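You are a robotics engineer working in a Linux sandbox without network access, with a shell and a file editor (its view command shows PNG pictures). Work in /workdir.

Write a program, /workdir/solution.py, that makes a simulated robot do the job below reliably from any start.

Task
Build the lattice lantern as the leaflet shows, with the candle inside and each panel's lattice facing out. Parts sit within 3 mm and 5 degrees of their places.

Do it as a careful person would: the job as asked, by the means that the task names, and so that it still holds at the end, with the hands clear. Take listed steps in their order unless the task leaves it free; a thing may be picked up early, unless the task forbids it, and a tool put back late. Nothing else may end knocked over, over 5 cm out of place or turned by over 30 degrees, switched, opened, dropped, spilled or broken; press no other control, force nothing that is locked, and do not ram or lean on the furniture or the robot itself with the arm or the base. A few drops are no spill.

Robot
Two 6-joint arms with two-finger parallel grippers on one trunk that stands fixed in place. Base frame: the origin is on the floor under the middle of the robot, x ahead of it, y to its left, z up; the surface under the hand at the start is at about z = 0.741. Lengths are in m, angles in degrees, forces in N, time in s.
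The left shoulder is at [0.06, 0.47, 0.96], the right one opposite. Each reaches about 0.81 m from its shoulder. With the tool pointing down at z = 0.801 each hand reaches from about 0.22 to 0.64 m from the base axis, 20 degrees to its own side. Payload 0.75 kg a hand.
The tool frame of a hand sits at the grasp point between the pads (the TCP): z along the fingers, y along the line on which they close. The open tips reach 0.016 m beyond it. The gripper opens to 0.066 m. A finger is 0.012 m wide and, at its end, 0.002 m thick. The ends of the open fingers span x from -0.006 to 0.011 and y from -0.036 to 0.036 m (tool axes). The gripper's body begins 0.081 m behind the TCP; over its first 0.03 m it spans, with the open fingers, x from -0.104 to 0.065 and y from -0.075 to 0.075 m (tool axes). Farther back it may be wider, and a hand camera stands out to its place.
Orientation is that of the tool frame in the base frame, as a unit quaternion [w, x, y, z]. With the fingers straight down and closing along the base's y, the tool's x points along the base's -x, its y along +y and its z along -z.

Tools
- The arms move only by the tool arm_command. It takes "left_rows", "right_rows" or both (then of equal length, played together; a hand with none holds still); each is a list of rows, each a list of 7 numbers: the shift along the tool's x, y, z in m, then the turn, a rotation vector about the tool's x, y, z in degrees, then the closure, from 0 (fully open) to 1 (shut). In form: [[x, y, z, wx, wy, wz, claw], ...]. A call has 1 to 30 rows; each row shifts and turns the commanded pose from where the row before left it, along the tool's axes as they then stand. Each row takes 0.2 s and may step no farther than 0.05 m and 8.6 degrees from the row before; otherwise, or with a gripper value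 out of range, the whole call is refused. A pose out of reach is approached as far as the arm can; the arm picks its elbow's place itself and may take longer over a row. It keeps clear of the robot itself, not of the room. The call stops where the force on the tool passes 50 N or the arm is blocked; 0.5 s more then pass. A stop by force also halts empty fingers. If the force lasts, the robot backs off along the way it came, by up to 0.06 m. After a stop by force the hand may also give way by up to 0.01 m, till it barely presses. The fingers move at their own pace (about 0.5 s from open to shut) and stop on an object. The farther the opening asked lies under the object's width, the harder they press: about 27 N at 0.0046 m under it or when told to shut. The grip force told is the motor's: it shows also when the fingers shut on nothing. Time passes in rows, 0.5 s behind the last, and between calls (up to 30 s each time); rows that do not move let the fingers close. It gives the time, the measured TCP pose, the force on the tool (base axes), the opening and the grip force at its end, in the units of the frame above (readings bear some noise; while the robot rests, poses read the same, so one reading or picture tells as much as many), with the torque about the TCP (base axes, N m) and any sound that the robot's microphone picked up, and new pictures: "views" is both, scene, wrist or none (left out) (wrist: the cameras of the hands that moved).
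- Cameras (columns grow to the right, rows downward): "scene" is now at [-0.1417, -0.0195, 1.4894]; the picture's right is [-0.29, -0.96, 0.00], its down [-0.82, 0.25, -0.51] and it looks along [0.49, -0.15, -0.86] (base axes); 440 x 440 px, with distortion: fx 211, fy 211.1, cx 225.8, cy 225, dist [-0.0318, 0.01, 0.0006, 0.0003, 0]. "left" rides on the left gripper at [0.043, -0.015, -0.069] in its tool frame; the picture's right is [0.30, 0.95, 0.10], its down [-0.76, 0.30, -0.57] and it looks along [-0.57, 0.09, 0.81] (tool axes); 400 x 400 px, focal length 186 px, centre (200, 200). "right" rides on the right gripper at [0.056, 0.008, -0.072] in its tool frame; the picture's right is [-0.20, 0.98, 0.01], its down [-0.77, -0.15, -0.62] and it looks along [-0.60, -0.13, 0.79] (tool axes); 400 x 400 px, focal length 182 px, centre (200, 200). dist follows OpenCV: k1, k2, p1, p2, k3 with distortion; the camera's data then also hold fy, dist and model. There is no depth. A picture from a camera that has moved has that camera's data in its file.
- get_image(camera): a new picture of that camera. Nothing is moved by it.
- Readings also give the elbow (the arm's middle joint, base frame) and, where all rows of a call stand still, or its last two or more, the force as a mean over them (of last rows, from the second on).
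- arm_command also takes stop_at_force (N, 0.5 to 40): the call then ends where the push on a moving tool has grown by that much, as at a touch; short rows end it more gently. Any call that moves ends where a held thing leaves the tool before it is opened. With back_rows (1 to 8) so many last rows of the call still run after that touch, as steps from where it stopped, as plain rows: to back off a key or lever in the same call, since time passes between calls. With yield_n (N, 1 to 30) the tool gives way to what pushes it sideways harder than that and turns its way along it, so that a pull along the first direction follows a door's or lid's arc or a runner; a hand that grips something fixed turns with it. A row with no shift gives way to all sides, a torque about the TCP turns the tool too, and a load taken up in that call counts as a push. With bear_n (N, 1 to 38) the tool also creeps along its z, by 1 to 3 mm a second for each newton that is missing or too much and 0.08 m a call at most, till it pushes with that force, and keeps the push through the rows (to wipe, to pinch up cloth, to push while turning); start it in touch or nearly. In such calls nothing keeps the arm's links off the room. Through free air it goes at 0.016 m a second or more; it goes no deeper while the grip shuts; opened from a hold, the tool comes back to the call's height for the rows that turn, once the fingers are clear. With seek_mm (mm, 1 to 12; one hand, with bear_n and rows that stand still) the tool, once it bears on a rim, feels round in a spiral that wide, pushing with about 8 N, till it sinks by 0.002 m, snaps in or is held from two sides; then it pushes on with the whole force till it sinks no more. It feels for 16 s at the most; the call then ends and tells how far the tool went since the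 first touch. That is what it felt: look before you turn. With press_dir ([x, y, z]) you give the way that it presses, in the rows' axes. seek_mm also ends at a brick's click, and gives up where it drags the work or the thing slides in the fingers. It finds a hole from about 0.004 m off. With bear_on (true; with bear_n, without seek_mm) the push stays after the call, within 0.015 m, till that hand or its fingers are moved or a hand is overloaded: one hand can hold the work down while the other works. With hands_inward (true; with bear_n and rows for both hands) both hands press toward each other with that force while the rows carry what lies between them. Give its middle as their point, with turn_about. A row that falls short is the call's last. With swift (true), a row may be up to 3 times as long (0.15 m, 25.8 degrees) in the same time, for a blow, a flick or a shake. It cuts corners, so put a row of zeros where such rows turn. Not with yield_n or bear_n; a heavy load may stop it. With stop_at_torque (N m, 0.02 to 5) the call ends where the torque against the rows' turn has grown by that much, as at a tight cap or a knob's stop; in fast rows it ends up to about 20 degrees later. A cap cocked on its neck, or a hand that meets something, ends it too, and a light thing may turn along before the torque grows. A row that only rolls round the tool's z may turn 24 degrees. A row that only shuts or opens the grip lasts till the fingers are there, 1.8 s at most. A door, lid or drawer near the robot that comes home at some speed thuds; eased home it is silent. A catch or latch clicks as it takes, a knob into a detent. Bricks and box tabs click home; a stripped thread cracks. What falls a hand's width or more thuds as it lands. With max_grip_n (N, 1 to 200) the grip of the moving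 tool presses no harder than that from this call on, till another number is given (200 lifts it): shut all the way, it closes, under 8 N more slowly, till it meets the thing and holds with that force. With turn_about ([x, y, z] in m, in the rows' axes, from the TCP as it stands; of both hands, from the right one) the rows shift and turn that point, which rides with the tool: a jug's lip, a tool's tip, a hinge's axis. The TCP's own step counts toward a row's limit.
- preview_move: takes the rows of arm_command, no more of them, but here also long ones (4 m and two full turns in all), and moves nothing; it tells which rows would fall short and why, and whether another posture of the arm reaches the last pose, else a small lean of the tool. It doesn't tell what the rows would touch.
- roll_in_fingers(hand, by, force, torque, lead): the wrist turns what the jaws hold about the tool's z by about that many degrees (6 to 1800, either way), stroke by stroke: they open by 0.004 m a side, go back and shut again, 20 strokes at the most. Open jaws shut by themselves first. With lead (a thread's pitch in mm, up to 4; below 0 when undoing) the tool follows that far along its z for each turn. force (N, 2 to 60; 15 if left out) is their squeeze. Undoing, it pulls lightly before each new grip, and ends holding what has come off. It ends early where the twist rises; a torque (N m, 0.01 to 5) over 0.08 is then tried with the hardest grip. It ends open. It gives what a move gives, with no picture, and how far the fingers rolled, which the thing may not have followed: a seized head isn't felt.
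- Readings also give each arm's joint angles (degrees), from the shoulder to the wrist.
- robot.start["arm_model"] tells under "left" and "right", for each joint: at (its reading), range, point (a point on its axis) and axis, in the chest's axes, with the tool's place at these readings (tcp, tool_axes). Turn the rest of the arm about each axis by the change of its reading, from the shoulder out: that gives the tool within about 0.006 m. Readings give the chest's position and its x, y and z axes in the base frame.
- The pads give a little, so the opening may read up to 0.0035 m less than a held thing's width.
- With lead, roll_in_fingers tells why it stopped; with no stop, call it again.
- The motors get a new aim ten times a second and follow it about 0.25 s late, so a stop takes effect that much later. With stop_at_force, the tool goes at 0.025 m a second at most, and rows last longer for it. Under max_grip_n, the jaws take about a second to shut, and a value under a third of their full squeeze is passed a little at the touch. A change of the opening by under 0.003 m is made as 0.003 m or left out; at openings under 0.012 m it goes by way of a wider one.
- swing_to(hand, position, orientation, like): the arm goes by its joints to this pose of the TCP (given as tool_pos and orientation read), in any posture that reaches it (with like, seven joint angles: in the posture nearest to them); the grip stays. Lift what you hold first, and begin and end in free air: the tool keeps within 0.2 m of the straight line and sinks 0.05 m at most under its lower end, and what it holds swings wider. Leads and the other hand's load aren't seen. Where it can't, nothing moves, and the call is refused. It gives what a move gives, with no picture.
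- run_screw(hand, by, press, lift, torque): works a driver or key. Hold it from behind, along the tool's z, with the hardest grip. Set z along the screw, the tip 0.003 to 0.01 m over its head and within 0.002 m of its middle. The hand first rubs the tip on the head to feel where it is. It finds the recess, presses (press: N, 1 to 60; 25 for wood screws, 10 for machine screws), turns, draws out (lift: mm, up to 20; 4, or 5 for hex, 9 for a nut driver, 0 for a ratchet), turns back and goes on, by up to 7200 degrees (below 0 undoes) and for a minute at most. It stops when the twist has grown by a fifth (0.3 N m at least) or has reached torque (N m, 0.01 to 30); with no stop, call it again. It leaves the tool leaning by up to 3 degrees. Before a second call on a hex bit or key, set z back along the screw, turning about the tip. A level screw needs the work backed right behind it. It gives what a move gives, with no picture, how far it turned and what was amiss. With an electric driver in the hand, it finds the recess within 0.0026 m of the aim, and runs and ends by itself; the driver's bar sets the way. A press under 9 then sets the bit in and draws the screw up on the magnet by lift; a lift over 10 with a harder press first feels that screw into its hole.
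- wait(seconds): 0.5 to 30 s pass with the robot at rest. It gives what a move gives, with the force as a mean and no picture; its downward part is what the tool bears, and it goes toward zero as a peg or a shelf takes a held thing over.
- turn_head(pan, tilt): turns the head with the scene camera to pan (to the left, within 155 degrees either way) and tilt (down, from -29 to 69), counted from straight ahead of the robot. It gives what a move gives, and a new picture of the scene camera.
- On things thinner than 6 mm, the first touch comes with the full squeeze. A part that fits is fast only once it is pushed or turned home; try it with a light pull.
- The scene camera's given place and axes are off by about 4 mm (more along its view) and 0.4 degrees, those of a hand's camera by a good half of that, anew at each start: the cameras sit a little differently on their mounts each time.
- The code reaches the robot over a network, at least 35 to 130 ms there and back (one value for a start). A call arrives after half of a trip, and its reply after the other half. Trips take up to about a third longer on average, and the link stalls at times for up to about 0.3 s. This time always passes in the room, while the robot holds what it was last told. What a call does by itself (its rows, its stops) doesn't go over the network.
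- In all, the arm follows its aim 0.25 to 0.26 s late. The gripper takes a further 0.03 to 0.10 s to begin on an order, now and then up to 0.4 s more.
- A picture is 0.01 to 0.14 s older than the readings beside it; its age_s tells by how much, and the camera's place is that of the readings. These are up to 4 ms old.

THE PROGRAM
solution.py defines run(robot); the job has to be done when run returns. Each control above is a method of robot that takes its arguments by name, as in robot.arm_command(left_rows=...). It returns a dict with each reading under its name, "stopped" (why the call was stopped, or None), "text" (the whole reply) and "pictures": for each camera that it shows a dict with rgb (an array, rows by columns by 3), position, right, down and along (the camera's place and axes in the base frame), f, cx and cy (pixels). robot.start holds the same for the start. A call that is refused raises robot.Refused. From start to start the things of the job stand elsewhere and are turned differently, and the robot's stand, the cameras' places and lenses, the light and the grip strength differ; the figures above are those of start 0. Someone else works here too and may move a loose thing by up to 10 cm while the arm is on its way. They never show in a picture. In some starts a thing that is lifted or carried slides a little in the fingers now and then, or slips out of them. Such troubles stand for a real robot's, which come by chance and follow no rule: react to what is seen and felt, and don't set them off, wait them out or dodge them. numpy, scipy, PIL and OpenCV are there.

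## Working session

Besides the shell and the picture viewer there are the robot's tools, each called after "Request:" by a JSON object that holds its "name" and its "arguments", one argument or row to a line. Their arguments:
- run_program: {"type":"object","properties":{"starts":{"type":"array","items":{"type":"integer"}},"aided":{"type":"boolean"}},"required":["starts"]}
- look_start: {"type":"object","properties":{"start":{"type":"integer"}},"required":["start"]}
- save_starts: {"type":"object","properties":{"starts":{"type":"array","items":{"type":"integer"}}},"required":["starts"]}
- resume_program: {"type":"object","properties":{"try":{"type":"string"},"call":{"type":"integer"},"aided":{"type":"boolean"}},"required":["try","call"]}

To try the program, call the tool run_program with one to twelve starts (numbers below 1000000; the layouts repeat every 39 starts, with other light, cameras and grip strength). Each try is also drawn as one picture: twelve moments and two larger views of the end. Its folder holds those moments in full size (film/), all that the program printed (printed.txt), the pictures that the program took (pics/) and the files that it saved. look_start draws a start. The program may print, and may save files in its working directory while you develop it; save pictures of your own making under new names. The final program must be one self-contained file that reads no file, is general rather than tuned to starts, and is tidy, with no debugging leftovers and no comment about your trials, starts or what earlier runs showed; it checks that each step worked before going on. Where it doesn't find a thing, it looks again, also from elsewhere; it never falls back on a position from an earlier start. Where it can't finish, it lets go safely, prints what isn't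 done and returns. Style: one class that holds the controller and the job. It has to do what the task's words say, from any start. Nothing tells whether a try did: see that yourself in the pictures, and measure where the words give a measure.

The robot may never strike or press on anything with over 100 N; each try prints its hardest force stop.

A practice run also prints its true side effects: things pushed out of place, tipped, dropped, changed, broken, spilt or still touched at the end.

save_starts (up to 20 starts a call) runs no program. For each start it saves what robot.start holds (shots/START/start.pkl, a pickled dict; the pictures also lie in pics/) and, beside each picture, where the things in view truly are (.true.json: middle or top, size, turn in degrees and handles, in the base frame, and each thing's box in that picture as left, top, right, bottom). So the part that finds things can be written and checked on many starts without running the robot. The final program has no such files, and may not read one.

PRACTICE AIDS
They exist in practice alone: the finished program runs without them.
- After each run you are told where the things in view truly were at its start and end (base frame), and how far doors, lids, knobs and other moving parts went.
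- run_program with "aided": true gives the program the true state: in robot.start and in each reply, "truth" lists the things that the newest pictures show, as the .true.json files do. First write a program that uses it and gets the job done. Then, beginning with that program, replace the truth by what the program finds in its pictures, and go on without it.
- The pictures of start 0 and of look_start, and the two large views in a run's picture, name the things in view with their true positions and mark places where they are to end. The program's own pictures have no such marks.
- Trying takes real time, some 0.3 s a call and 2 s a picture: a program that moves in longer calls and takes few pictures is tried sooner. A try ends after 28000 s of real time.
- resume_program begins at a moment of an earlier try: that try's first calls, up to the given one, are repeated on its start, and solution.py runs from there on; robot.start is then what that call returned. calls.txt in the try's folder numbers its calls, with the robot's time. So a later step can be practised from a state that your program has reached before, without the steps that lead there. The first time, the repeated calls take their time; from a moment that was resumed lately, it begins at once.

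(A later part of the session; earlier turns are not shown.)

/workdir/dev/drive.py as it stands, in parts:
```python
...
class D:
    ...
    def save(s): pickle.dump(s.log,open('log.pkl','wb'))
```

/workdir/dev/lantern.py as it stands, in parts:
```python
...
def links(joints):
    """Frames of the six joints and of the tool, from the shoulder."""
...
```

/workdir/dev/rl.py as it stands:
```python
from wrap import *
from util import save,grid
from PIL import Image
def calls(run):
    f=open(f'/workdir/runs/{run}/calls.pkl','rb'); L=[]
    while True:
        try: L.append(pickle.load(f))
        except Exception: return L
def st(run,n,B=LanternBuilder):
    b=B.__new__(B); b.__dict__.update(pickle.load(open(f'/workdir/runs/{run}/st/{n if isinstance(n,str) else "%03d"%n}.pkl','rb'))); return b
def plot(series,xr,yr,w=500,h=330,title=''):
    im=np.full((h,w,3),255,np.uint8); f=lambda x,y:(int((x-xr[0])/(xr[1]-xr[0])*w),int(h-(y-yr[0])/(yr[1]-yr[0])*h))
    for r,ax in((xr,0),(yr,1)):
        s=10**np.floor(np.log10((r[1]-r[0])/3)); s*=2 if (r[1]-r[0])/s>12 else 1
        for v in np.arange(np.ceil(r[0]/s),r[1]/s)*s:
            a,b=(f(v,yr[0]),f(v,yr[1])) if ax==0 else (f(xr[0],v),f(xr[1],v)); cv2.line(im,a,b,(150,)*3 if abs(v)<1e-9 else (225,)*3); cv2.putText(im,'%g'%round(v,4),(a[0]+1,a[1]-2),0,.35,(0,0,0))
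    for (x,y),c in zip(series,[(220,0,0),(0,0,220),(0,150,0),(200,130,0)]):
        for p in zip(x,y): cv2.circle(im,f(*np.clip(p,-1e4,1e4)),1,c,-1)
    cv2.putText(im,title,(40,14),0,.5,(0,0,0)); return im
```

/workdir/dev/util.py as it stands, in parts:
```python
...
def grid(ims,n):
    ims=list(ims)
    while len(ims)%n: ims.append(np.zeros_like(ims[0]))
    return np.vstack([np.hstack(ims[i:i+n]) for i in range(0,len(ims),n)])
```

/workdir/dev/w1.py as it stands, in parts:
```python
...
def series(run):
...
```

```bash
cd /workdir; cat solution.py; cat dev/w1.py dev/w2.py; cat dev/fake.py dev/u9.py
```

```text
import sys; sys.path.insert(0,'/workdir/dev')
from wrap import *
np.set_printoptions(precision=2)
def run(robot):
    watchdog(900); px=Proxy(robot); b=Dev(px); arm=b.arms[0]; rng=np.random.default_rng(1)
    for a in b.arms:
        home=a.shoulder@links(b.parked(a))[-1]; b.read(px.swing_to(hand=a.name,position=home[:3,3].tolist(),orientation=[0,0,1,0]))
    c=[b.parked(arm)]
    def go(d,n=1,still=0):
        q=arm.joints; C=list(np.linspace(c[0],c[0]+d*DEG,n+1)); c[0]=C[-1]; T=links(np.array(C+C[-1:]*still))[-1]; b.send(arm,between(T[:-1],T[1:])); return (arm.joints-q)/DEG
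    go(np.array([-50,30,55,-24,55,-100])-c[0]/DEG,30)
    for j in range(6):
        go(-2*np.ones(6),3); go(np.array([1,3.5,2,1,1,1.]),8,8); go(np.array([0,-1.5,0,0,0,0.])*(j!=1),4,8)
        px.say('joint',j,go(np.eye(6)[j]*.8))
        for n in (1,1,2,10): px.say('   zero',n,go(np.zeros(6),n))
    for j in (0,2,4):
        go(np.eye(6)[j]*-2,4,8); px.say('small',j,np.array([go(np.eye(6)[j]*-.05,1,3)[j] for _ in range(12)]))
    for n,still in ((1,1),(1,5),(1,14),(8,1),(8,8),(20,8)):
        go(np.array([-50,28,50,-24,50,-100])-c[0]/DEG,10); go(np.array([1,4,2,1,1,1.]),8,8); E=[]
        for k in range(14):
            d=rng.uniform(.1,.8,6); E.append(go(d,n,still)-d)
        px.say('rows',n,still,np.std(E,0))
from rl import *
def series(run):
    L=calls(run); b=st(run,'end'); out={h:[] for h in SIDE}; T={a.name:links(b.parked(a))[-1] for a in b.arms}
    for n,k,kw,r in L:
        if k=='get_image': continue
        q0={a.name:a.joints for a in b.arms}; b.read(r)
        for a in b.arms:
            if a.name+'_rows' in kw:
                C=[solve_links(T[a.name])]
                for x in np.array(kw[a.name+'_rows']): T[a.name]=T[a.name]@twist(np.r_[x[:3],x[3:6]*DEG]); C.append(solve_links(T[a.name]))
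                out[a.name].append(Record(n=n,q0=q0[a.name],q=a.joints,C=np.array(C),rows=np.array(kw[a.name+'_rows']),T=T[a.name],r=r))
    return out
if __name__=='__main__':
    S=series('010_start3')['left']; x=np.arange(len(S)); E=np.array([s.C[-1]-s.q for s in S])/DEG
    save('a',grid([plot([(x,E[:,j])],(0,150),(-6,4),750,280,'q%d'%(j+1)) for j in range(6)],2))
    np.set_printoptions(precision=2)
    for s in S:
        if 123<=s.n<=141: print(s.n,len(s.rows),(s.C[-1]-s.C[0])/DEG,(s.q-s.q0)/DEG,s.r['left_force'])
from w1 import *
np.set_printoptions(precision=2)
for run in('010_start3','010_start6'):
  for h,S in series(run).items():
    A=np.array([b.q0-a.q for a,b in zip(S,S[1:]) if b.n-a.n>2 and abs(b.q0-a.q).max()>0])/DEG
    Zr=np.array([a.q-a.q0 for a in S if not a.rows[:,:6].any()])/DEG
    print(run,h,'idle',len(A),np.percentile(abs(A),[50,90],axis=0).ravel(),'zero rows',len(Zr),np.percentile(abs(Zr),[50,80],axis=0).ravel())
L=calls('010_start3'); print([k for k in L[2][3]]); print(L[123][3]['text'][:900])
ims=[]
S=series('010_start3')['left']+series('010_start6')['right']
for j in range(6):
    P=[[],[]]
    for a,b in zip(S,S[1:]):
        da,db=(a.C[-1]-a.C[0])[j]/DEG,(b.C[-1]-b.C[0])[j]/DEG
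        if abs(b.C[-1]-b.C[0]).max()<6*DEG and (a.q-a.q0)[j]/DEG*np.sign(da)>.1: P[int(da*db<0)].append((abs(db),(b.q-b.q0)[j]/DEG*np.sign(db)))
    ims.append(plot([np.array(p).T for p in P],(0,4 if j==1 else 2),(-.5,1.5),title='q%d'%(j+1)))
save('a',grid(ims,3))
# kinematic stand-in, only to catch coding errors
from u9 import *
import wrap
class Fake:
    Refused=ValueError
    def __init__(s,st,b): s.start=st; s.b=b; s.q={a.name:b.parked(a) for a in b.arms}; s.c={h:q+SAG for h,q in s.q.items()}; s.w={h:.066 for h in SIDE}; s.kind='post'; s.n=0
    def reply(s):
        r={'stopped':None,'text':'','pictures':{},'clock':0}; s.n+=1
        for h,q in s.q.items():
            T=shift(.06,.47*SIDE[h],.96)@links(q)[-1]; m=-SIDE[h]
            r.update({h+'_tool_pos':T[:3,3],h+'_orientation':np.roll(Rotation.from_matrix(T[:3,:3]).as_quat(),1),h+'_width':s.w[h],h+'_joint angles':np.insert(q*[m,1,1,m,1,m]/DEG,2,0)})
        return r
    def arm_command(s,**k):
        (h,rows),=k.items(); h=h[:-5]
        for r in np.array(rows):
            assert length(r[:3])<.05 and length(r[3:6])<8.6,r
            s.c[h]=solve_links(links(s.c[h])[-1]@twist(np.r_[r[:3],r[3:6]*DEG])); s.q[h]=s.q[h].clip(s.c[h]-SAG-FRICTION,s.c[h]-SAG+FRICTION)
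        s.w[h]=.066*(1-r[6]) or HANDLING[s.kind].width*MM*s.b.scale-MM
        return s.reply()
class Blind(wrap.Dev):
    def dump(s,*a): pass
    def look(s,arm,leave=()): return Record(eye=s.eye(arm),camera=arm)
    def track(s,*a): return True
    def refit(s,*a): return 1
    def read_faces(s,*a): pass
    def close_on(s,arm,p,g): s.robot.r.kind=p.kind; return super().close_on(arm,p,g)
if __name__=='__main__':
    os.makedirs('/tmp/f',exist_ok=True); os.chdir('/tmp/f'); b=world(int(sys.argv[1]),Blind); b.robot=wrap.Proxy(Fake(b.robot.start,b)); b.build(); print(b.robot.n,time.process_time())
from u4 import *
np.set_printoptions(precision=1,suppress=True,linewidth=200)
def world(s,B=LanternBuilder):
    st=load(s); b=B(Record(start=st)); b.list_parts(); pic=b.picture(b.head,st['pictures']['scene']); T=layout(s)
    g=lambda k:[x for x in T if x['name']==NAME[k]]
    b.correct(np.eye(len(b.covariance))[1]*(g('rack')[0]['size'][1]/.22-1)); b.table=g('rack')[0]['foot_top_z'][0]; b.covariance[1,1]=0
    for p in b.parts:
        if not p.parent:
            i=int(p.name[-1])-1
            if i<len(g(p.kind)): x=g(p.kind)[i]; p.local=shift(*x['centre'][:2])@turn(Z,x['yaw']*DEG)
            else:
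                sc,l,_=b.detect(pic,p); p.local=l if sc>.08 else None
    for p in b.parts:
        if p.parent:
            x=min(g(p.kind),key=lambda x:length(b.middle(p)-x['centre'])); P=b.pose(p); a=x['yaw']*DEG-np.arctan2(P[1,0],P[0,0])
            p.local=p.local@turn(Z,a+np.pi*(p.kind=='panel')); p.facing[:]=1; p.sightings=1
    b.room=Record(distances=np.ones(GRID+(2,),np.float32),free=np.ones(GRID,np.float32))
    for a in b.arms: a.joints=b.parked(a)
    return b
def tilt(g): return np.degrees(np.arccos(-g[2,2]))
def dry(b):
    out=[]
    for kind in('candle','post','panel','rail','handle'):
        for _ in b.all_of(kind):
            parts=[p for p in b.located() if p.kind==kind and not p.fitted]
            if not parts: continue
            S=b.seats(kind); rise=HANDLING[kind].rise*MM*b.scale+HOVER
            if kind in FACES: S=S[[np.argmax([b.access(parts[0],b.pose(b.base)@s,rise).min() for s in S])]]
            S=np.vstack(S); R=[b.route(p,b.pose(b.base)@S) for p in parts]; i=np.argmin([r.cost for r in R]); r=R[i]; p=parts[i]
            out.append('XXX' if np.isinf(r.cost) else ''.join('%s%d'%(a.name[0],round(tilt(g)/12)) for a,g,_ in r.legs))
            p.parent=b.base; p.local=S[r.goal]; p.fitted=True
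        out.append('|')
    return out
if __name__=='__main__':
  sh={}
  for s in range(int(sys.argv[1]),39,2):
    b=world(s); b.shared=sh; t=time.time(); P=b.pose(b.base); print('%2d %.2f %5.2f %2.0f'%(s,*P[:2,3],np.degrees(np.arctan2(P[1,0],P[0,0]))%90),*dry(b),'%.0fs'%(time.time()-t),flush=True)
```

```bash
cd /workdir; grep -v missed runs/010_start3/log.txt | awk '{l[NR]=$0} END{for(i=1;i<=NR;i++){ if (l[i] ~ / g aim/ && l[i+1] ~ / g aim/) continue; print l[i]}}' | grep -v -E "refit|detect|===" | cut -c1-90
```

```text
49  pick candle 1 left tilt 12 [ 0.   0.  12.6]
60   closed True w=35.6 [ 0.6 -1.4  0.3  0.3  0.1 -0.2]
61  insert candle 1 left [ 0.  0. 17.]
70       g aim 11.0 [-0.4 -0.1 12.3 -0.2 -0.1  0.1]
82       g aim 7.0 [ 1.3  1.   2.5  0.3 -0.2 -0. ]
83       G aim 0.5 [ 1.9  1.1  2.6  0.5 -0.1  0.3]
85       G aim -0.0 [ 0.5  0.7  1.3 -0.  -0.1  0. ]
86       G aim -2.0 [ 0.4  0.7  0.7 -0.3  0.3 -0. ]
91  placed candle 1 [-0.5 -0.9 -0.5 -0.4 -0.3 -0.8]
105  pick post 1 left tilt 36 [  0.    0.  109.5]
116   closed True w=19.0 [-0.8  1.   0.7  0.2  0.1 -0.1]
117  insert post 1 left [-52. -52.  10.]
127       g aim 18.0 [-1.2 -1.2 23.1 -0.1  0.2  0. ]
139       g aim 14.0 [ 0.4 -0.6 14.2 -0.2 -0.1 -0.1]
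140       G aim 6.5 [ 1.  -1.4  7.3 -0.2 -0.1 -0.1]
141       G aim -2.0 [ 0.6 -1.2 -0.2 -0.1 -0.1 -0.1]
147  placed post 1 [-0.3 -0.  -0.4  0.1  0.1 -0.2]
153  pick post 3 left tilt 12 [  0.   0. 108.]
162   closed True w=19.2 [-0.1 -0.  -0.3 -0.  -0.   0.2]
163  insert post 3 left [ 52. -52.  10.]
174       g aim 18.0 [-0.2  0.2 17.6  0.   0.   0.1]
186       g aim 14.0 [ 1.  -2.2 11.7 -0.3 -0.  -0. ]
187       G aim 6.5 [-1.1  1.9  9.9  0.4  0.3 -0. ]
189       G aim 6.0 [ 0.1 -1.5  6.3 -0.2  0.1 -0.1]
190       G aim -2.0 [-0.1 -0.4 -0.1  0.1  0.2 -0.3]
196  placed post 3 [-0.6 -0.2 -0.3 -0.   0.2 -1. ]
202  pick post 2 left tilt 12 [  0.   0. 108.]
213   closed True w=19.0 [ 1.  -0.6 -0.5  0.3  0.1 -0.1]
214  insert post 2 left [52. 52. 10.]
224       g aim 18.0 [-0.4 -0.6 17.8 -0.2 -0.   0.1]
236       g aim 14.0 [-1.2 -1.9 12.2 -0.3  0.1 -0.2]
237       G aim 6.5 [ 4.3 -1.  11.8  0.  -0.9 -0.2]
239       G aim 6.0 [ 4.8 -0.  12.   0.2 -1.  -0.3]
241       G aim 5.0 [ 4.  -0.4 11.5 -0.1 -1.  -0.2]
243       G aim 4.0 [ 4.3  0.8 11.1  0.2 -1.2 -0.2]
244       G aim 24.0 [-1.7  1.5 20.   0.3  0.2 -0.2]
249       g aim 18.0 [-1.7 -0.7 16.4  0.1  0.3 -0. ]
261       g aim 14.0 [ 1.5  0.3 15.9  0.1 -0.3 -0.2]
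262       G aim 6.5 [ 2.8 -0.4 12.1  0.2 -0.6 -0.2]
264       G aim 6.0 [ 3.2  0.  12.   0.  -0.6  0.1]
266       G aim 5.0 [ 5.2 -0.3 12.3 -0.1 -1.   0.1]
268       G aim 4.0 [ 5.2 -0.9 11.9 -0.1 -0.9  0. ]
269       G aim 24.0 [-0.6 -1.4 22.7 -0.3  0.   0.1]
274       g aim 18.0 [-0.9 -0.9 16.5 -0.2  0.3  0.1]
285       g aim 14.0 [-0.7 -1.  14.6 -0.2  0.2 -0.3]
286       G aim 6.5 [ 0.6 -0.5 12.  -0.2 -0.3 -0. ]
288       G aim 6.0 [ 2.5 -1.4 12.2 -0.1 -0.4 -0.1]
290       G aim 5.0 [ 1.3 -1.4 12.2 -0.  -0.7 -0.3]
292       G aim 4.0 [-0.8 -3.4  3.3 -0.3  0.1 -0.2]
293       G aim -2.0 [-0.9 -3.   0.5 -0.1  0.1 -0.4]
300  placed post 2 [-0.3 -0.1  0.4  0.  -0.1  0.4]
305  pick post 4 left tilt 24 [  0.    0.  108.9]
308 PRINT post 4 is not where it was
313  pick post 4 left tilt 24 [  0.    0.  108.9]
322   closed True w=19.2 [-0.5 -1.   1.2  0.1  0.1  0.3]
323  insert post 4 left [-52.  52.  10.]
333       g aim 18.0 [ 0.7  0.4 18.5  0.1  0.   0.2]
346       g aim 13.0 [ 0.5 -1.7 14.9 -0.1 -0.1  0.1]
347       G aim 6.5 [ 0.5 -2.  11.4 -0.1 -0.2 -0. ]
349       G aim 6.0 [-1.1 -3.4 11.3 -0.7  0.  -0.1]
351       G aim 5.0 [ 0.2 -4.5 11.5 -1.  -0.2 -0.3]
353       G aim 4.0 [ 0.3 -4.7 11.3 -1.  -0.4 -0.2]
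354       G aim 24.0 [-1.7  1.4 21.7  0.3 -0.1  0. ]
359       g aim 18.0 [-1.2  2.5 13.2  0.3  0.1 -0.3]
371       g aim 14.0 [-0.5  1.7 12.   0.2  0.2  0.3]
372       G aim 6.5 [-1.3  2.3  4.4  0.1  0.1 -0.3]
373       G aim -2.0 [-1.4 -1.2  0.3 -0.5 -0.  -0.2]
378  placed post 4 [-0.1  0.  -0.2  0.3 -0.   0.8]
395  pick panel 4 left tilt 60 [-16.    0.  102.9]
404   closed True w=4.7 [-0.5  0.7  0.5 -0.3  0.   0.1]
405  insert panel 4 left [ -0. -52.  22.]
411       g aim 127.9 [  0.7  -0.4 128.1   0.3   0.2   0.2]
419       g aim 123.9 [ -0.1   0.9 122.7  -0.3   0.1   0.3]
420       G aim 116.4 [  0.1  -0.1 118.8  -0.4  -0.5   0.1]
422       G aim 115.9 [  1.1   0.5 117.9  -0.2  -0.6   0.1]
423       g aim 111.9 [ -2.6  -0.4 110.6   0.4   0.2  -0.2]
424       G aim 105.4 [  0.5  -0.5 110.4  -0.1  -0.5   0.3]
426       G aim 104.9 [ -2.3  -0.5 102.6  -0.2   0.7  -0. ]
427       g aim 7.0 [ 0.5  2.5  7.4  0.5 -0.3  0.4]
428       G aim 0.5 [ 1.9  2.1  7.1  0.2 -0.8  0.5]
430       G aim -0.0 [ 3.5  1.5  6.9  0.3 -0.8  0.1]
432       G aim -1.0 [ 4.2  1.6  6.3  0.3 -1.1  0.2]
434       G aim -2.0 [ 5.6  2.7  5.3  0.4 -1.1  0.2]
435       G aim 133.9 [ -1.1   2.8 133.9   0.2  -0.3   0.5]
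440       g aim 127.9 [ -2.5  -1.8 123.6  -0.5   0.3   0.2]
452       g aim 123.9 [  0.7  -0.3 124.2  -0.2  -0.2   0. ]
453       G aim 116.4 [  0.1  -0.6 114.9  -0.1   0.    0.1]
454       G aim 105.4 [  0.5  -0.6 104.8  -0.   -0.2   0.1]
455       g aim 7.0 [ 0.5 -0.6  7.6 -0.1  0.3 -0.1]
456       G aim 0.5 [ 2.9  0.3  7.8  0.2 -0.5  0. ]
458       G aim -0.0 [ 3.5  1.9  8.   0.3 -0.6 -0.1]
460       G aim -1.0 [ 3.4  0.8  7.7  0.1 -0.6 -0.1]
462       G aim -2.0 [ 2.9  0.6  6.6 -0.  -0.7  0.2]
463       G aim 133.9 [ -0.6   3.7 132.3   0.3   0.2   0.2]
467       g aim 127.9 [  0.2   0.4 127.2  -0.   -0.    0.3]
479       g aim 123.9 [  0.2   0.3 124.5   0.   -0.2   0.1]
480       G aim 116.4 [  0.4  -1.2 118.5  -0.   -0.1   0.2]
482       G aim 115.9 [ -0.7  -1.3 116.7   0.2  -0.2  -0.1]
483       g aim 111.9 [  2.2   0.3 114.1  -0.3  -0.4   0.3]
484       G aim 105.4 [  1.6   0.6 106.7  -0.3  -0.2   0.1]
485       g aim 7.0 [-0.9  1.8  9.8  0.2 -0.1  0.4]
486       G aim 0.5 [ 2.   0.6 10.3 -0.  -1.   0.3]
488       G aim -0.0 [ 3.5  1.2 10.4  0.2 -1.3  0.2]
490       G aim -1.0 [ 3.7  0.9 10.   0.1 -0.9  0.2]
492       G aim -2.0 [ 3.9  1.7  9.7  0.4 -1.2  0.3]
493       G aim 133.9 [ -1.9   0.2 132.1   0.1   0.1   0.2]
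497       g aim 127.9 [ -0.2   0.1 126.7  -0.1   0.1  -0.2]
507       g aim 123.9 [ -0.7  -0.1 122.8   0.1  -0.   -0.3]
508       G aim 116.4 [ -1.    0.9 115.9  -0.    0.1   0.1]
509       g aim 111.9 [  0.3  -0.1 111.4   0.2  -0.   -0.2]
510       G aim 105.4 [  2.2  -1.2 110.2   0.1  -0.5  -0.4]
512       G aim 104.9 [  0.5  -1.1 106.    0.5   0.   -0.7]
513       g aim 7.0 [ 2.3  1.5 10.8 -0.5 -0.4  0.7]
514       G aim 0.5 [ 5.7  1.6 11.4 -0.4 -1.3  0.6]
516       G aim -0.0 [ 5.1  1.3 11.4 -0.3 -1.3  0.5]
518       G aim -1.0 [ 5.5  0.2 11.3 -0.1 -1.3  0.2]
520       G aim -2.0 [ 6.5  0.3 11.4 -0.2 -1.4  0.2]
521       G aim 133.9 [ -0.5   1.7 132.2  -0.2   0.    0.6]
521 PRINT panel 4 does not go into its seat
521  pass panel 4 right tilt 48 [ 33.    0.  102.9]
540   closed True w=4.7 [-3.9 -0.1 -3.3  0.2 -0.5 -0.2]
543  pass panel 4 left tilt 24 [-16.    0.  101.9]
556   closed True w=4.7 [-0.   0.2  0.  -0.  -0.1  0.1]
559  insert panel 4 left [52. -0. 22.]
569       g aim 127.9 [ -0.3  -0.4 128.6   0.1  -0.2   0.1]
577       g aim 123.9 [ -0.3  -0.1 123.9  -0.    0.1  -0.2]
578       G aim 116.4 [ -0.    2.2 114.2   0.5   0.1  -0.3]
579       G aim 105.4 [ -0.3   1.5 104.2   0.4   0.2   0. ]
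580       g aim 7.0 [ 1.6 -2.3 11.2 -0.4 -0.1  0.1]
581       G aim 0.5 [ 0.8 -1.7  4.4 -0.4 -0.   0.1]
583       G aim -0.0 [ 1.2 -3.8  2.9 -0.4 -0.  -0.1]
585       G aim -1.0 [ 0.1 -3.2  2.2 -0.5  0.   0.1]
586       G aim -2.0 [ 0.3 -2.6  0.6 -0.5 -0.4 -0. ]
591  placed panel 4 [2.2 0.9 0.2 0.1 0.4 0.2]
597  pick panel 1 right tilt 48 [ 33.    0.  102.9]
612   closed True w=4.7 [ 2.   0.2  0.4  0.2 -0.4  0.2]
613  pass panel 1 left tilt 24 [-16.    0.  101.9]
629   closed True w=4.7 [ 0.2 -0.3  0.3 -0.   0.   0.3]
632  insert panel 1 left [ -0. -52.  22.]
642       g aim 127.9 [ -1.6  -1.7 125.9  -0.1   0.2  -0. ]
654       g aim 123.9 [ -0.    1.2 123.1   0.2  -0.   -0.1]
655       G aim 116.4 [  0.    1.4 116.2   0.2   0.1   0. ]
656       g aim 111.9 [  0.6  -0.  114.6  -0.   -0.   -0.2]
657       G aim 105.4 [  5.6  -0.1 110.8   0.1  -1.3   0.1]
659       G aim 104.9 [  3.9   0.2 110.7  -0.1  -0.9   0. ]
661       G aim 103.9 [ -0.1  -0.4 105.1  -0.   -0.   -0.3]
662       g aim 7.0 [-0.3  0.9  7.7 -0.1 -0.3  0.3]
663       G aim 0.5 [ 0.4  1.3  1.2  0.  -0.4  0.2]
664       G aim -2.0 [ 1.7  1.4  0.9  0.  -0.7  0.3]
669  placed panel 1 [0.3 0.6 0.2 0.3 0.1 0.4]
674  pick panel 2 right tilt 12 [  0.   0. 101.]
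688   closed True w=4.7 [ 2.7 -0.5 -0.4 -0.1  0.3  0.2]
689  insert panel 2 right [ 0. 52. 22.]
700       g aim 127.9 [  0.2   0.6 127.8   0.4   0.3   0. ]
709       g aim 123.9 [ -0.    0.  123.7   0.1  -0.1  -0.4]
710       G aim 116.4 [  0.1  -0.1 116.1   0.   -0.3  -0.5]
711       g aim 111.9 [  0.7   1.9 113.2   0.2  -0.1   0.1]
712       G aim 105.4 [  1.4   0.5 110.   -0.2   0.2   0.3]
714       G aim 104.9 [  0.5   1.4 103.7   0.2   0.    0.3]
715       g aim 7.0 [-0.7 -1.6  9.4 -0.1 -0.  -0.2]
716       G aim 0.5 [-0.5 -1.3  2.8 -0.1  0.  -0.3]
718       G aim -0.0 [-0.1 -1.   1.1  0.1  0.   0.2]
719       G aim -2.0 [ 0.8 -2.2  0.9 -0.2 -0.3 -0. ]
725  placed panel 2 [ 0.1 -0.5  0.2 -0.1 -0.1 -0.1]
730  pick panel 3 right tilt 24 [  0.    0.  101.9]
738   closed True w=4.7 [ 0.8 -0.5  1.1  0.1  0.1 -0. ]
739  insert panel 3 right [-52.   0.  22.]
749       g aim 127.9 [ -6.3  -1.4 130.4  -0.3   1.1   0.1]
761       g aim 123.9 [  2.6  -0.1 124.    0.1  -0.5   0.1]
762       G aim 116.4 [  0.5  -0.6 118.5   0.3  -0.2   0.2]
764       G aim 115.9 [  0.4   1.3 116.4   0.1  -0.2  -0. ]
765       g aim 111.9 [  0.3  -1.  112.4   0.   -0.2  -0. ]
766       G aim 105.4 [ -3.1  -2.2 110.8  -0.    0.6  -0. ]
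768       G aim 104.9 [ -3.   -1.5 110.9  -0.2   0.7  -0.1]
770       G aim 103.9 [ -3.   -2.5 109.3  -0.2   0.6  -0.2]
772       G aim 102.9 [ -3.4  -3.7 108.5  -0.4   0.7  -0. ]
773       G aim 133.9 [ -0.6  -0.8 132.5  -0.   -0.    0.1]
778       g aim 127.9 [  0.5  -1.6 127.   -0.1  -0.1   0.4]
788       g aim 123.9 [ -0.    0.2 123.9   0.2   0.1   0.1]
789       G aim 116.4 [  0.6   0.4 117.3   0.2  -0.   -0.1]
790       g aim 111.9 [  0.9   0.8 109.1   0.1  -0.3  -0. ]
791       G aim 105.4 [  0.2   2.8 102.6   0.1  -0.1  -0.1]
792       g aim 7.0 [-1.5 -0.3  9.   0.   0.2 -0.3]
793       G aim 0.5 [-0.9 -1.2  2.5  0.  -0.   0.1]
794       G aim -2.0 [-1.5 -1.6  1.6 -0.   0.1  0.2]
799  placed panel 3 [-0.4 -0.1 -0.3  0.1 -0.1 -0.1]
805  pick rail 1 left tilt 0 [14.  0.  7.]
817   closed True w=18.7 [ 0.4  2.9  2.2 -0.5  0.1  0.3]
818  insert rail 1 left [ 51.9  -0.  131.9]
826       g aim 18.0 [ 0.1  0.3 17.4  0.1  0.  -0.2]
838       g aim 14.0 [-1.2  0.5 13.7  0.3 -0.1  0.2]
839       G aim 6.5 [-1.4  1.   8.3  0.4 -0.1  0.1]
840       G aim -2.0 [-1.5  1.8  1.   0.5  0.  -0.1]
845  placed rail 1 [-0.1  0.1  0.1 -0.  -0.   0.2]
851  pick rail 2 left tilt 36 [-35.    0.    9.6]
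863   closed True w=19.0 [-0.2 -0.7  0.1  0.3  0.1 -0.1]
864  pass rail 2 right tilt 36 [14.   0.   9.6]
879   closed True w=18.7 [ 0.1  0.3  0.5  0.   0.  -0.2]
882  insert rail 2 right [-51.9   0.  131.8]
891       g aim 18.0 [ 0.4 -0.6 18.3 -0.  -0.2 -0.4]
903       g aim 14.0 [ 0.1 -0.4 13.4 -0.1 -0.  -0.2]
904       G aim 6.5 [-1.2 -1.7 12.5 -0.1  0.6  0.2]
906       G aim 6.0 [-0.8 -1.4  9.  -0.2  0.2  0.2]
908       G aim 5.0 [ 1.1  1.5  3.7 -0.  -0.4 -0.3]
909       G aim -2.0 [-0.8  0.2  1.3 -0.3  0.3 -0.1]
914  placed rail 2 [-0.   0.3  0.4  0.5  0.   0.2]
923  pick handle 1 right tilt 24 [ 0.  0. 14.]
935   closed True w=10.9 [ 1.1  0.3  1.8 -0.3 -0.1 -0. ]
936  insert handle 1 right [  0.    0.  135.8]
945       g aim 16.0 [ 2.5  0.1 14.8  0.  -0.2  0. ]
957       g aim 12.0 [-0.9  0.6  9.7  0.2  0.1  0.1]
958       G aim 5.5 [-1.4  0.5  5.8  0.5 -0.   0.2]
959       G aim 0.5 [-0.3 -1.4  4.2  0.  -0.3 -0.1]
961       G aim -0.0 [ 0.7  0.1  0.8  0.1 -0.2 -0.1]
962       G aim -2.0 [ 0.5 -0.7  0.4 -0.2 -0.5 -0. ]
967  placed handle 1 [ 1.7  0.1  0.5  0.2  0.3 -0.2]
968 END fitted 12 cpu 68
```

```bash
cd /workdir; grep -v missed runs/010_start6/log.txt | awk '{l[NR]=$0} END{for(i=1;i<=NR;i++){ if (l[i] ~ / g aim/ && l[i+1] ~ / g aim/) continue; print l[i]}}' | grep -v -E "refit|detect|===" | cut -c1-90 | head -125; cat runs/011_start3/log.txt
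```

```text
49  pick candle 1 left tilt 12 [ 0.   0.  12.6]
62   closed True w=35.6 [-0.4  0.3  0.7  0.5 -0.2  0.4]
63  insert candle 1 left [ 0.   0.  16.9]
73       g aim 11.0 [ 0.1  0.5  9.9  0.2 -0.3 -0.2]
85       g aim 7.0 [-2.2  1.5  5.8  0.1 -0.1 -0.3]
86       G aim 0.5 [-2.7  0.8  0.4 -0.1  0.  -0.4]
87       G aim -2.0 [-2.5  0.6  0.4 -0.1  0.  -0.4]
93  placed candle 1 [-0.1 -0.5 -0.5 -0.1 -0.6 -1.4]
105  pick post 2 left tilt 24 [  0.    0.  108.4]
114   closed True w=19.1 [0.4 0.  0.3 0.  0.3 0. ]
115  insert post 2 left [-51.7 -51.7   9.9]
125       g aim 17.9 [-0.7  0.4 19.3 -0.1  0.1 -0.1]
137       g aim 13.9 [-2.  -1.3 15.3 -0.2  0.4  0.2]
138       G aim 6.4 [-3.9 -0.3 11.8 -0.4  0.7 -0.4]
140       G aim 5.9 [ 0.8 -1.   5.5 -0.3 -0.2 -0.2]
141       G aim -2.0 [-0.2 -0.9 -0.1 -0.4  0.1 -0. ]
147  placed post 2 [-0.2 -0.1  0.2 -0.  -0.  -0.2]
153  pick post 1 left tilt 12 [  0.    0.  107.6]
163   closed True w=19.5 [ 0.4  0.6  0.1 -0.1 -0.  -0.2]
164  insert post 1 left [-51.7  51.7   9.9]
175       g aim 17.9 [ 1.  -0.3 19.5 -0.2  0.  -0. ]
184       g aim 13.9 [-0.1  0.1 14.6 -0.1  0.1  0.4]
185       G aim 6.4 [ 0.3 -1.3 11.6 -0.6  0.1  0.5]
187       G aim 5.9 [ 0.7  0.5  7.3 -0.2 -0.1  0.1]
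188       G aim -2.0 [-0.7 -0.3  1.8 -0.4  0.1  0.2]
194  placed post 1 [ 0.2 -0.2  0.2  0.  -0.1  0.5]
199  pick post 3 left tilt 0 [  0.    0.  106.5]
213   closed True w=19.5 [-1.4 -0.4  0.   0.1 -0.4  0.6]
214  insert post 3 left [ 51.7 -51.7   9.9]
223       g aim 17.9 [ 0.1  0.  17.6  0.  -0.   0.1]
235       g aim 13.9 [ 0.4  0.6 15.7  0.1  0.2  0.3]
236       G aim 6.4 [ 1.6  1.7 12.   0.5  0.1  0.3]
238       G aim 5.9 [ 1.6 -2.1  5.6 -0.4 -0.5  0.1]
239       G aim -2.0 [ 0.7 -1.2  0.3 -0.1 -0.3  0.1]
245  placed post 3 [-0.6 -0.4  0.4  0.4 -0.9  0.4]
250  pick post 4 left tilt 0 [  0.    0.  106.5]
262   closed True w=19.1 [ 0.1 -0.7  0.   0.1  0.2  0.4]
263  insert post 4 left [51.7 51.7  9.9]
270       g aim 17.9 [ 0.1  0.  16.5 -0.  -0.1 -0. ]
281       g aim 13.9 [-0.4 -0.1 14.3 -0.1  0.3 -0.1]
282       G aim 6.4 [ 0.3  1.2  6.5  0.2 -0.  -0.1]
283       G aim -2.0 [ 0.7  1.4  0.1  0.2 -0.1 -0. ]
289  placed post 4 [ 0.2  0.2  0.1 -0.  -0.2  0.5]
306  pick panel 1 right tilt 36 [  0.    0.  102.1]
319   closed True w=5.0 [-1.5  0.3  0.1 -0.2 -0.   0.3]
320  insert panel 1 right [-51.7   0.   21.9]
331       g aim 127.3 [ -0.9   0.3 125.3   0.2   0.1   0.2]
343       g aim 123.3 [ -0.4  -1.5 124.1   0.1   0.4   0.2]
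344       G aim 115.8 [ -0.8  -1.5 118.6   0.1   0.6  -0.1]
346       G aim 115.3 [ -0.   -0.9 111.8   0.1  -0.1  -0.2]
347       G aim 104.9 [ -1.    0.6 104.7   0.2   0.    0. ]
348       g aim 7.0 [-2.2 -1.8 11.9 -0.2  0.4  0.2]
349       G aim 0.5 [-2.4 -1.6  5.4 -0.3  0.4  0. ]
351       G aim -0.0 [-0.8 -2.4  0.7 -0.1  0.4 -0.1]
352       G aim -2.0 [-0.7 -2.2  0.7 -0.1  0.4  0. ]
357  placed panel 1 [ 0.7  0.1  0.  -0.1  0.   0.1]
362  pick panel 2 right tilt 48 [ 32.8   0.  102.4]
372   closed True w=5.0 [-0.3 -0.6  0.3  0.3 -0.1  0.4]
373  pass panel 2 left tilt 24 [-15.9   0.  101.5]
392   closed True w=5.0 [ 0.3 -0.3 -1.2  0.1 -0.1 -0. ]
395  insert panel 2 left [ -0.  -51.7  21.9]
404       g aim 127.3 [ -0.1   0.8 127.6   0.   -0.   -0. ]
416       g aim 123.3 [ -0.7  -1.1 122.6  -0.4  -0.    0.2]
417       G aim 115.8 [ -0.9  -0.4 116.   -0.3   0.1   0.2]
418       g aim 111.4 [ -0.6   0.3 110.1   0.3   0.3  -0.3]
419       G aim 104.9 [ -0.4  -0.2 105.1   0.4   0.3  -0.2]
420       g aim 7.0 [ 1.9 -1.5  8.2 -0.1  0.  -0.4]
421       G aim 0.5 [ 2.4 -0.9  2.9 -0.  -0.1 -0.3]
423       G aim -0.0 [ 1.1  0.7  2.  -0.2 -0.2  0. ]
424       G aim -2.0 [ 2.4  1.4  1.7 -0.  -0.7 -0. ]
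429  placed panel 2 [ 0.9 -1.8 -0.1 -1.2 -0.1  0.4]
434  pick panel 4 right tilt 12 [-32.8   0.  100.6]
448   closed True w=5.0 [-0.9  1.5  0.3  0.2  0.   0.1]
449  pass panel 4 left tilt 48 [ 15.9   0.  102.4]
465   closed True w=5.0 [1.8 0.3 3.  0.  0.4 0. ]
468  insert panel 4 left [ 0.  51.7 21.9]
479       g aim 127.3 [ -0.1   0.4 125.    0.2  -0.2  -0.2]
491       g aim 123.3 [ -0.3   1.8 121.7   0.3  -0.3  -0.3]
492       G aim 115.8 [ -0.9   2.4 114.6   0.4  -0.2  -0.4]
493       g aim 111.4 [  0.5  -1.5 113.1  -0.3   0.3   0. ]
494       G aim 104.9 [ -2.2  -2.9 110.9  -0.2   0.9   0.5]
496       G aim 104.4 [ -2.6  -3.4 110.5  -0.6   0.9   0.2]
498       G aim 103.4 [ -2.2  -3.7 110.4  -0.6   0.7   0.6]
500       G aim 102.4 [ -3.   -3.8 110.6  -0.8   0.9   0.4]
501       G aim 133.3 [  0.9  -1.  133.4  -0.4  -0.1   0.2]
504       g aim 127.3 [ -0.6  -0.1 126.7   0.2   0.    0. ]
516       g aim 123.3 [  0.5   0.4 123.1  -0.2  -0.2  -0.1]
517       G aim 115.8 [ -0.6   1.8 114.2  -0.1   0.1   0.1]
518       G aim 104.9 [ -3.8   1.7 110.4  -0.1   0.7   0. ]
520       G aim 104.4 [  0.3   0.6 102.   -0.2  -0.   -0.2]
521       g aim 7.0 [-0.9  1.9  7.8  0.2  0.1  0.1]
522       G aim 0.5 [-2.1  1.6  5.1  0.1  0.5  0.2]
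524       G aim -0.0 [-3.6 -0.4  5.3  0.   0.6  0.4]
526       G aim -1.0 [-4.7 -1.1  5.2 -0.1  0.9  0.3]
528       G aim -2.0 [-2.2 -0.9  4.  -0.2  0.5 -0.1]
529       G aim 133.3 [  0.4   2.1 135.6  -0.    0.   -0.3]
534       g aim 127.3 [ -1.6  -0.8 129.1  -0.4   0.3  -0.2]
546       g aim 123.3 [  1.5  -0.7 119.2  -0.3  -0.6  -0.3]
547       G aim 115.8 [ -0.6  -1.6 114.5  -0.5  -0.2  -0.4]
548       g aim 111.4 [  0.4  -0.9 111.1   0.1  -0.1   0.2]
549       G aim 104.9 [  0.8  -1.1 103.3   0.1  -0.1   0.4]
550       g aim 7.0 [-0.1 -0.5  7.4  0.1  0.   0.1]
551       G aim 0.5 [-1.5 -0.4  4.7  0.1  0.5  0.2]
553       G aim -0.0 [-2.7  0.8  4.2 -0.1  0.3  0.1]
555       G aim -1.0 [-3.4  0.1  3.9 -0.3  0.5 -0.1]
557       G aim -2.0 [-2.8 -0.6  3.  -0.3  0.3 -0.4]
558       G aim 133.3 [  0.4   3.8 134.7  -0.1  -0.1  -0.4]
563       g aim 127.3 [  0.4  -1.5 126.4   0.   -0.    0.3]
575       g aim 123.3 [ -1.4  -2.9 123.8  -0.2   0.4   0.3]
576       G aim 115.8 [  0.2  -1.6 114.5   0.    0.2   0.3]
577       g aim 111.4 [ -1.8   2.3 110.5   0.1  -0.1  -0.1]
578       G aim 104.9 [ -4.1   1.7 110.3  -0.1   0.6   0.1]
580       G aim 104.4 [  0.4  -0.5 103.5  -0.4  -0.2  -0.2]
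581       g aim 7.0 [-1.6  1.7  9.  -0.   0.1  0.1]
582       G aim 0.5 [-2.6  1.   3.4 -0.1  0.1  0.2]
584       G aim -0.0 [-2.6  1.4  4.1  0.4  0.3  0.3]
586       G aim -1.0 [-4.2  0.3  4.   0.2  0.7  0. ]
588       G aim -2.0 [-3.6 -0.2  3.1 -0.1  0.5  0.1]
589       G aim 133.3 [ -2.8   1.6 136.6   0.3   0.2  -0.1]
589 PRINT panel 4 does not go into its seat
589  insert panel 4 left [ 0.  51.7 21.9]
599       g aim 127.3 [  1.1  -0.2 125.8   0.3  -0.3   0.3]
611       g aim 123.3 [ -0.1   0.6 124.7  -0.1   0.2  -0.2]
612       G aim 115.8 [ -0.2   3.2 114.4   0.1   0.2  -0.2]
613       g aim 111.4 [  1.   -0.2 110.9   0.3  -0.1   0.1]
7 joint 0 [ 0.55  0.   -0.01  0.3  -0.07 -0.1 ]
8    zero 1 [ 0.04 -0.01  0.01 -0.    0.01 -0.03]
9    zero 1 [0. 0. 0. 0. 0. 0.]
10    zero 2 [0. 0. 0. 0. 0. 0.]
11    zero 10 [0. 0. 0. 0. 0. 0.]
15 joint 1 [-0.    0.84  0.12 -0.09 -0.09  0.18]
16    zero 1 [-0.    0.05 -0.   -0.    0.    0.01]
17    zero 1 [0. 0. 0. 0. 0. 0.]
18    zero 2 [0. 0. 0. 0. 0. 0.]
19    zero 10 [0. 0. 0. 0. 0. 0.]
23 joint 2 [ 0.02  0.03  0.67 -0.   -0.34 -0.27]
24    zero 1 [-0.01  0.    0.35 -0.17  0.03  0.36]
25    zero 1 [0. 0. 0. 0. 0. 0.]
26    zero 2 [0. 0. 0. 0. 0. 0.]
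27    zero 10 [0. 0. 0. 0. 0. 0.]
31 joint 3 [ 0.    0.01  0.15  0.61 -0.35 -0.07]
32    zero 1 [-0.   -0.   -0.    0.    0.06 -0.  ]
33    zero 1 [0. 0. 0. 0. 0. 0.]
34    zero 2 [0. 0. 0. 0. 0. 0.]
35    zero 10 [0. 0. 0. 0. 0. 0.]
39 joint 4 [ 0.07 -0.    0.16 -0.    0.15 -0.02]
40    zero 1 [ 0.   -0.    0.08 -0.   -0.03  0.02]
41    zero 1 [0. 0. 0. 0. 0. 0.]
42    zero 2 [0. 0. 0. 0. 0. 0.]
43    zero 10 [0. 0. 0. 0. 0. 0.]
47 joint 5 [-0.   -0.01  0.03  0.24 -0.24 -0.  ]
48    zero 1 [0. 0. 0. 0. 0. 0.]
49    zero 1 [0. 0. 0. 0. 0. 0.]
50    zero 2 [0. 0. 0. 0. 0. 0.]
51    zero 10 [0. 0. 0. 0. 0. 0.]
64 small 0 [-0.    0.   -0.12 -0.13  0.    0.    0.   -0.09 -0.11 -0.04 -0.07  0.  ]
77 small 2 [ 0.    0.    0.   -0.17 -0.    0.01  0.    0.   -0.45 -0.01 -0.37 -0.  ]
90 small 4 [-0.06 -0.03  0.    0.    0.    0.    0.   -0.2  -0.65  0.01  0.    0.  ]
106 rows 1 1 [0.08 0.16 0.36 0.16 0.25 0.22]
122 rows 1 5 [0.11 0.19 0.28 0.24 0.33 0.3 ]
138 rows 1 14 [0.12 0.2  0.29 0.18 0.22 0.28]
154 rows 8 1 [0.12 0.21 0.33 0.24 0.27 0.3 ]
170 rows 8 8 [0.07 0.25 0.38 0.18 0.42 0.23]
186 rows 20 8 [0.07 0.17 0.3  0.27 0.22 0.25]
```

```bash
cd /workdir/dev; cat > w3.py <<'E'
from w1 import *
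import w1
np.set_printoptions(precision=2)
w1.st=lambda run,n: st('010_start3','end')
S=[s for s in w1.series('011_start3')['left'] if s.n>90 and abs(s.C[-1]-s.C[0]).max()<.85*DEG]
E=np.array([s.C[-1]-s.q for s in S])/DEG; D=np.array([s.C[-1]-s.C[0] for s in S])/DEG
print(len(E),E.mean(0),E.std(0)); print(np.corrcoef(E.T)); print('auto',[round(np.corrcoef(E[1:,j],E[:-1,j])[0,1],2) for j in range(6)]); print('step',[round(np.corrcoef(E[:,j],D[:,j])[0,1],2) for j in range(6)])
Q=np.array([s.q for s in S])/DEG; C=Q+E
for j in range(6):
    per=np.exp(np.linspace(np.log(.05),np.log(4),6000))
    a=abs(np.exp(2j*np.pi*Q[:,j,None]/per).mean(0)); e=E[:,j]-E[:,j].mean(); b=abs((e[:,None]*np.exp(2j*np.pi*C[:,j,None]/per)).mean(0))/e.std()
    print(j,'quant %.3f %.2f'%(per[a.argmax()],a.max()),'ripple %.3f %.2f'%(per[b.argmax()],b.max()))
save('a',grid([plot([(C[:,j],E[:,j])],(C[:,j].min()-.2,C[:,j].max()+.2),(E[:,j].mean()-.7,E[:,j].mean()+.7),title='q%d'%(j+1)) for j in range(6)],3))
E
python w3.py
```

```text
84 [ 0.23  0.11 -1.35  0.1   0.71 -0.05] [0.13 0.23 0.58 0.19 0.35 0.24]
[[ 1.    0.15 -0.06 -0.27  0.05  0.39]
 [ 0.15  1.   -0.82  0.08  0.71 -0.18]
 [-0.06 -0.82  1.    0.03 -0.81  0.23]
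 [-0.27  0.08  0.03  1.   -0.07 -0.7 ]
 [ 0.05  0.71 -0.81 -0.07  1.   -0.12]
 [ 0.39 -0.18  0.23 -0.7  -0.12  1.  ]]
auto [np.float64(0.68), np.float64(0.6), np.float64(0.82), np.float64(0.33), np.float64(0.61), np.float64(0.37)]
step [np.float64(-0.01), np.float64(-0.01), np.float64(0.21), np.float64(0.01), np.float64(0.28), np.float64(0.3)]
0 quant 0.103 0.34 ripple 0.116 0.27
1 quant 0.057 0.28 ripple 0.093 0.28
2 quant 0.100 0.26 ripple 0.114 0.28
3 quant 0.100 0.39 ripple 0.050 0.22
4 quant 0.053 0.28 ripple 0.864 0.24
5 quant 0.100 0.29 ripple 0.127 0.28
```

View /workdir/v/a.png

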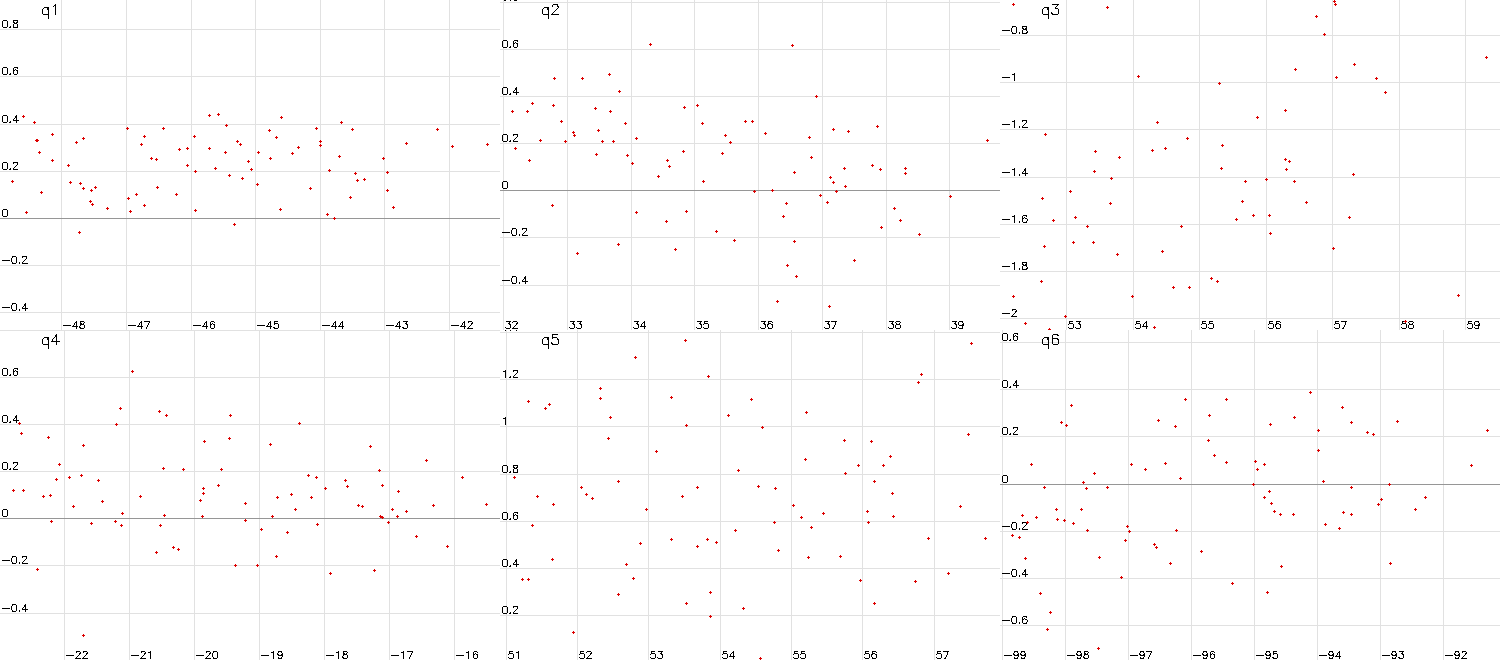

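```bash
cd /workdir/dev; cat > w4.py <<'E'
from w1 import *
import w1
np.set_printoptions(precision=2)
w1.st=lambda run,n: st('010_start3','end')
A=w1.series('011_start3')['left']
S=[s for s in A if s.n>90 and abs(s.C[-1]-s.C[0]).max()<.85*DEG]
def cart(s):
    T=links(s.q)[-1]; return np.r_[(T-s.T)[:3,3]*1000,Rotation.from_matrix(T[:3,:3]@s.T[:3,:3].T).as_rotvec()/DEG]
E=np.array([cart(s) for s in S]); x=np.arange(len(E))
print(E.mean(0),E.std(0),np.diff(E,axis=0).std(0)); print(np.corrcoef(np.diff(E,axis=0).T))
J=np.array([s.C[-1]-s.q for s in S])/DEG; print(np.corrcoef(np.diff(J.reshape(6,14,6),axis=1).reshape(-1,6).T))
save('a',grid([plot([(x,E[:,j])],(0,len(E)),(E[:,j].mean()-r,E[:,j].mean()+r),h=250,title='xyzRPY'[j]) for j,r in enumerate([4,4,4,.7,.7,.7])]+[plot([(x,J[:,j])],(0,len(E)),(J[:,j].mean()-1.5,J[:,j].mean()+1.5),h=250,title='q%d'%(j+1)) for j in (1,2,4)],3))
E
python w4.py
```

```text
[-3.06 -0.14 -7.12  0.35  0.43 -0.02] [1.27 1.19 2.25 0.24 0.19 0.19] [0.86 0.84 1.97 0.28 0.21 0.19]
[[ 1.    0.13  0.25 -0.31 -0.29  0.18]
 [ 0.13  1.   -0.36  0.46  0.32  0.03]
 [ 0.25 -0.36  1.   -0.8  -0.72  0.18]
 [-0.31  0.46 -0.8   1.    0.61 -0.29]
 [-0.29  0.32 -0.72  0.61  1.    0.  ]
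 [ 0.18  0.03  0.18 -0.29  0.    1.  ]]
[[ 1.    0.25 -0.1  -0.54  0.17  0.55]
 [ 0.25  1.   -0.7  -0.01  0.65  0.08]
 [-0.1  -0.7   1.   -0.03 -0.63  0.04]
 [-0.54 -0.01 -0.03  1.    0.19 -0.67]
 [ 0.17  0.65 -0.63  0.19  1.   -0.02]
 [ 0.55  0.08  0.04 -0.67 -0.02  1.  ]]
```

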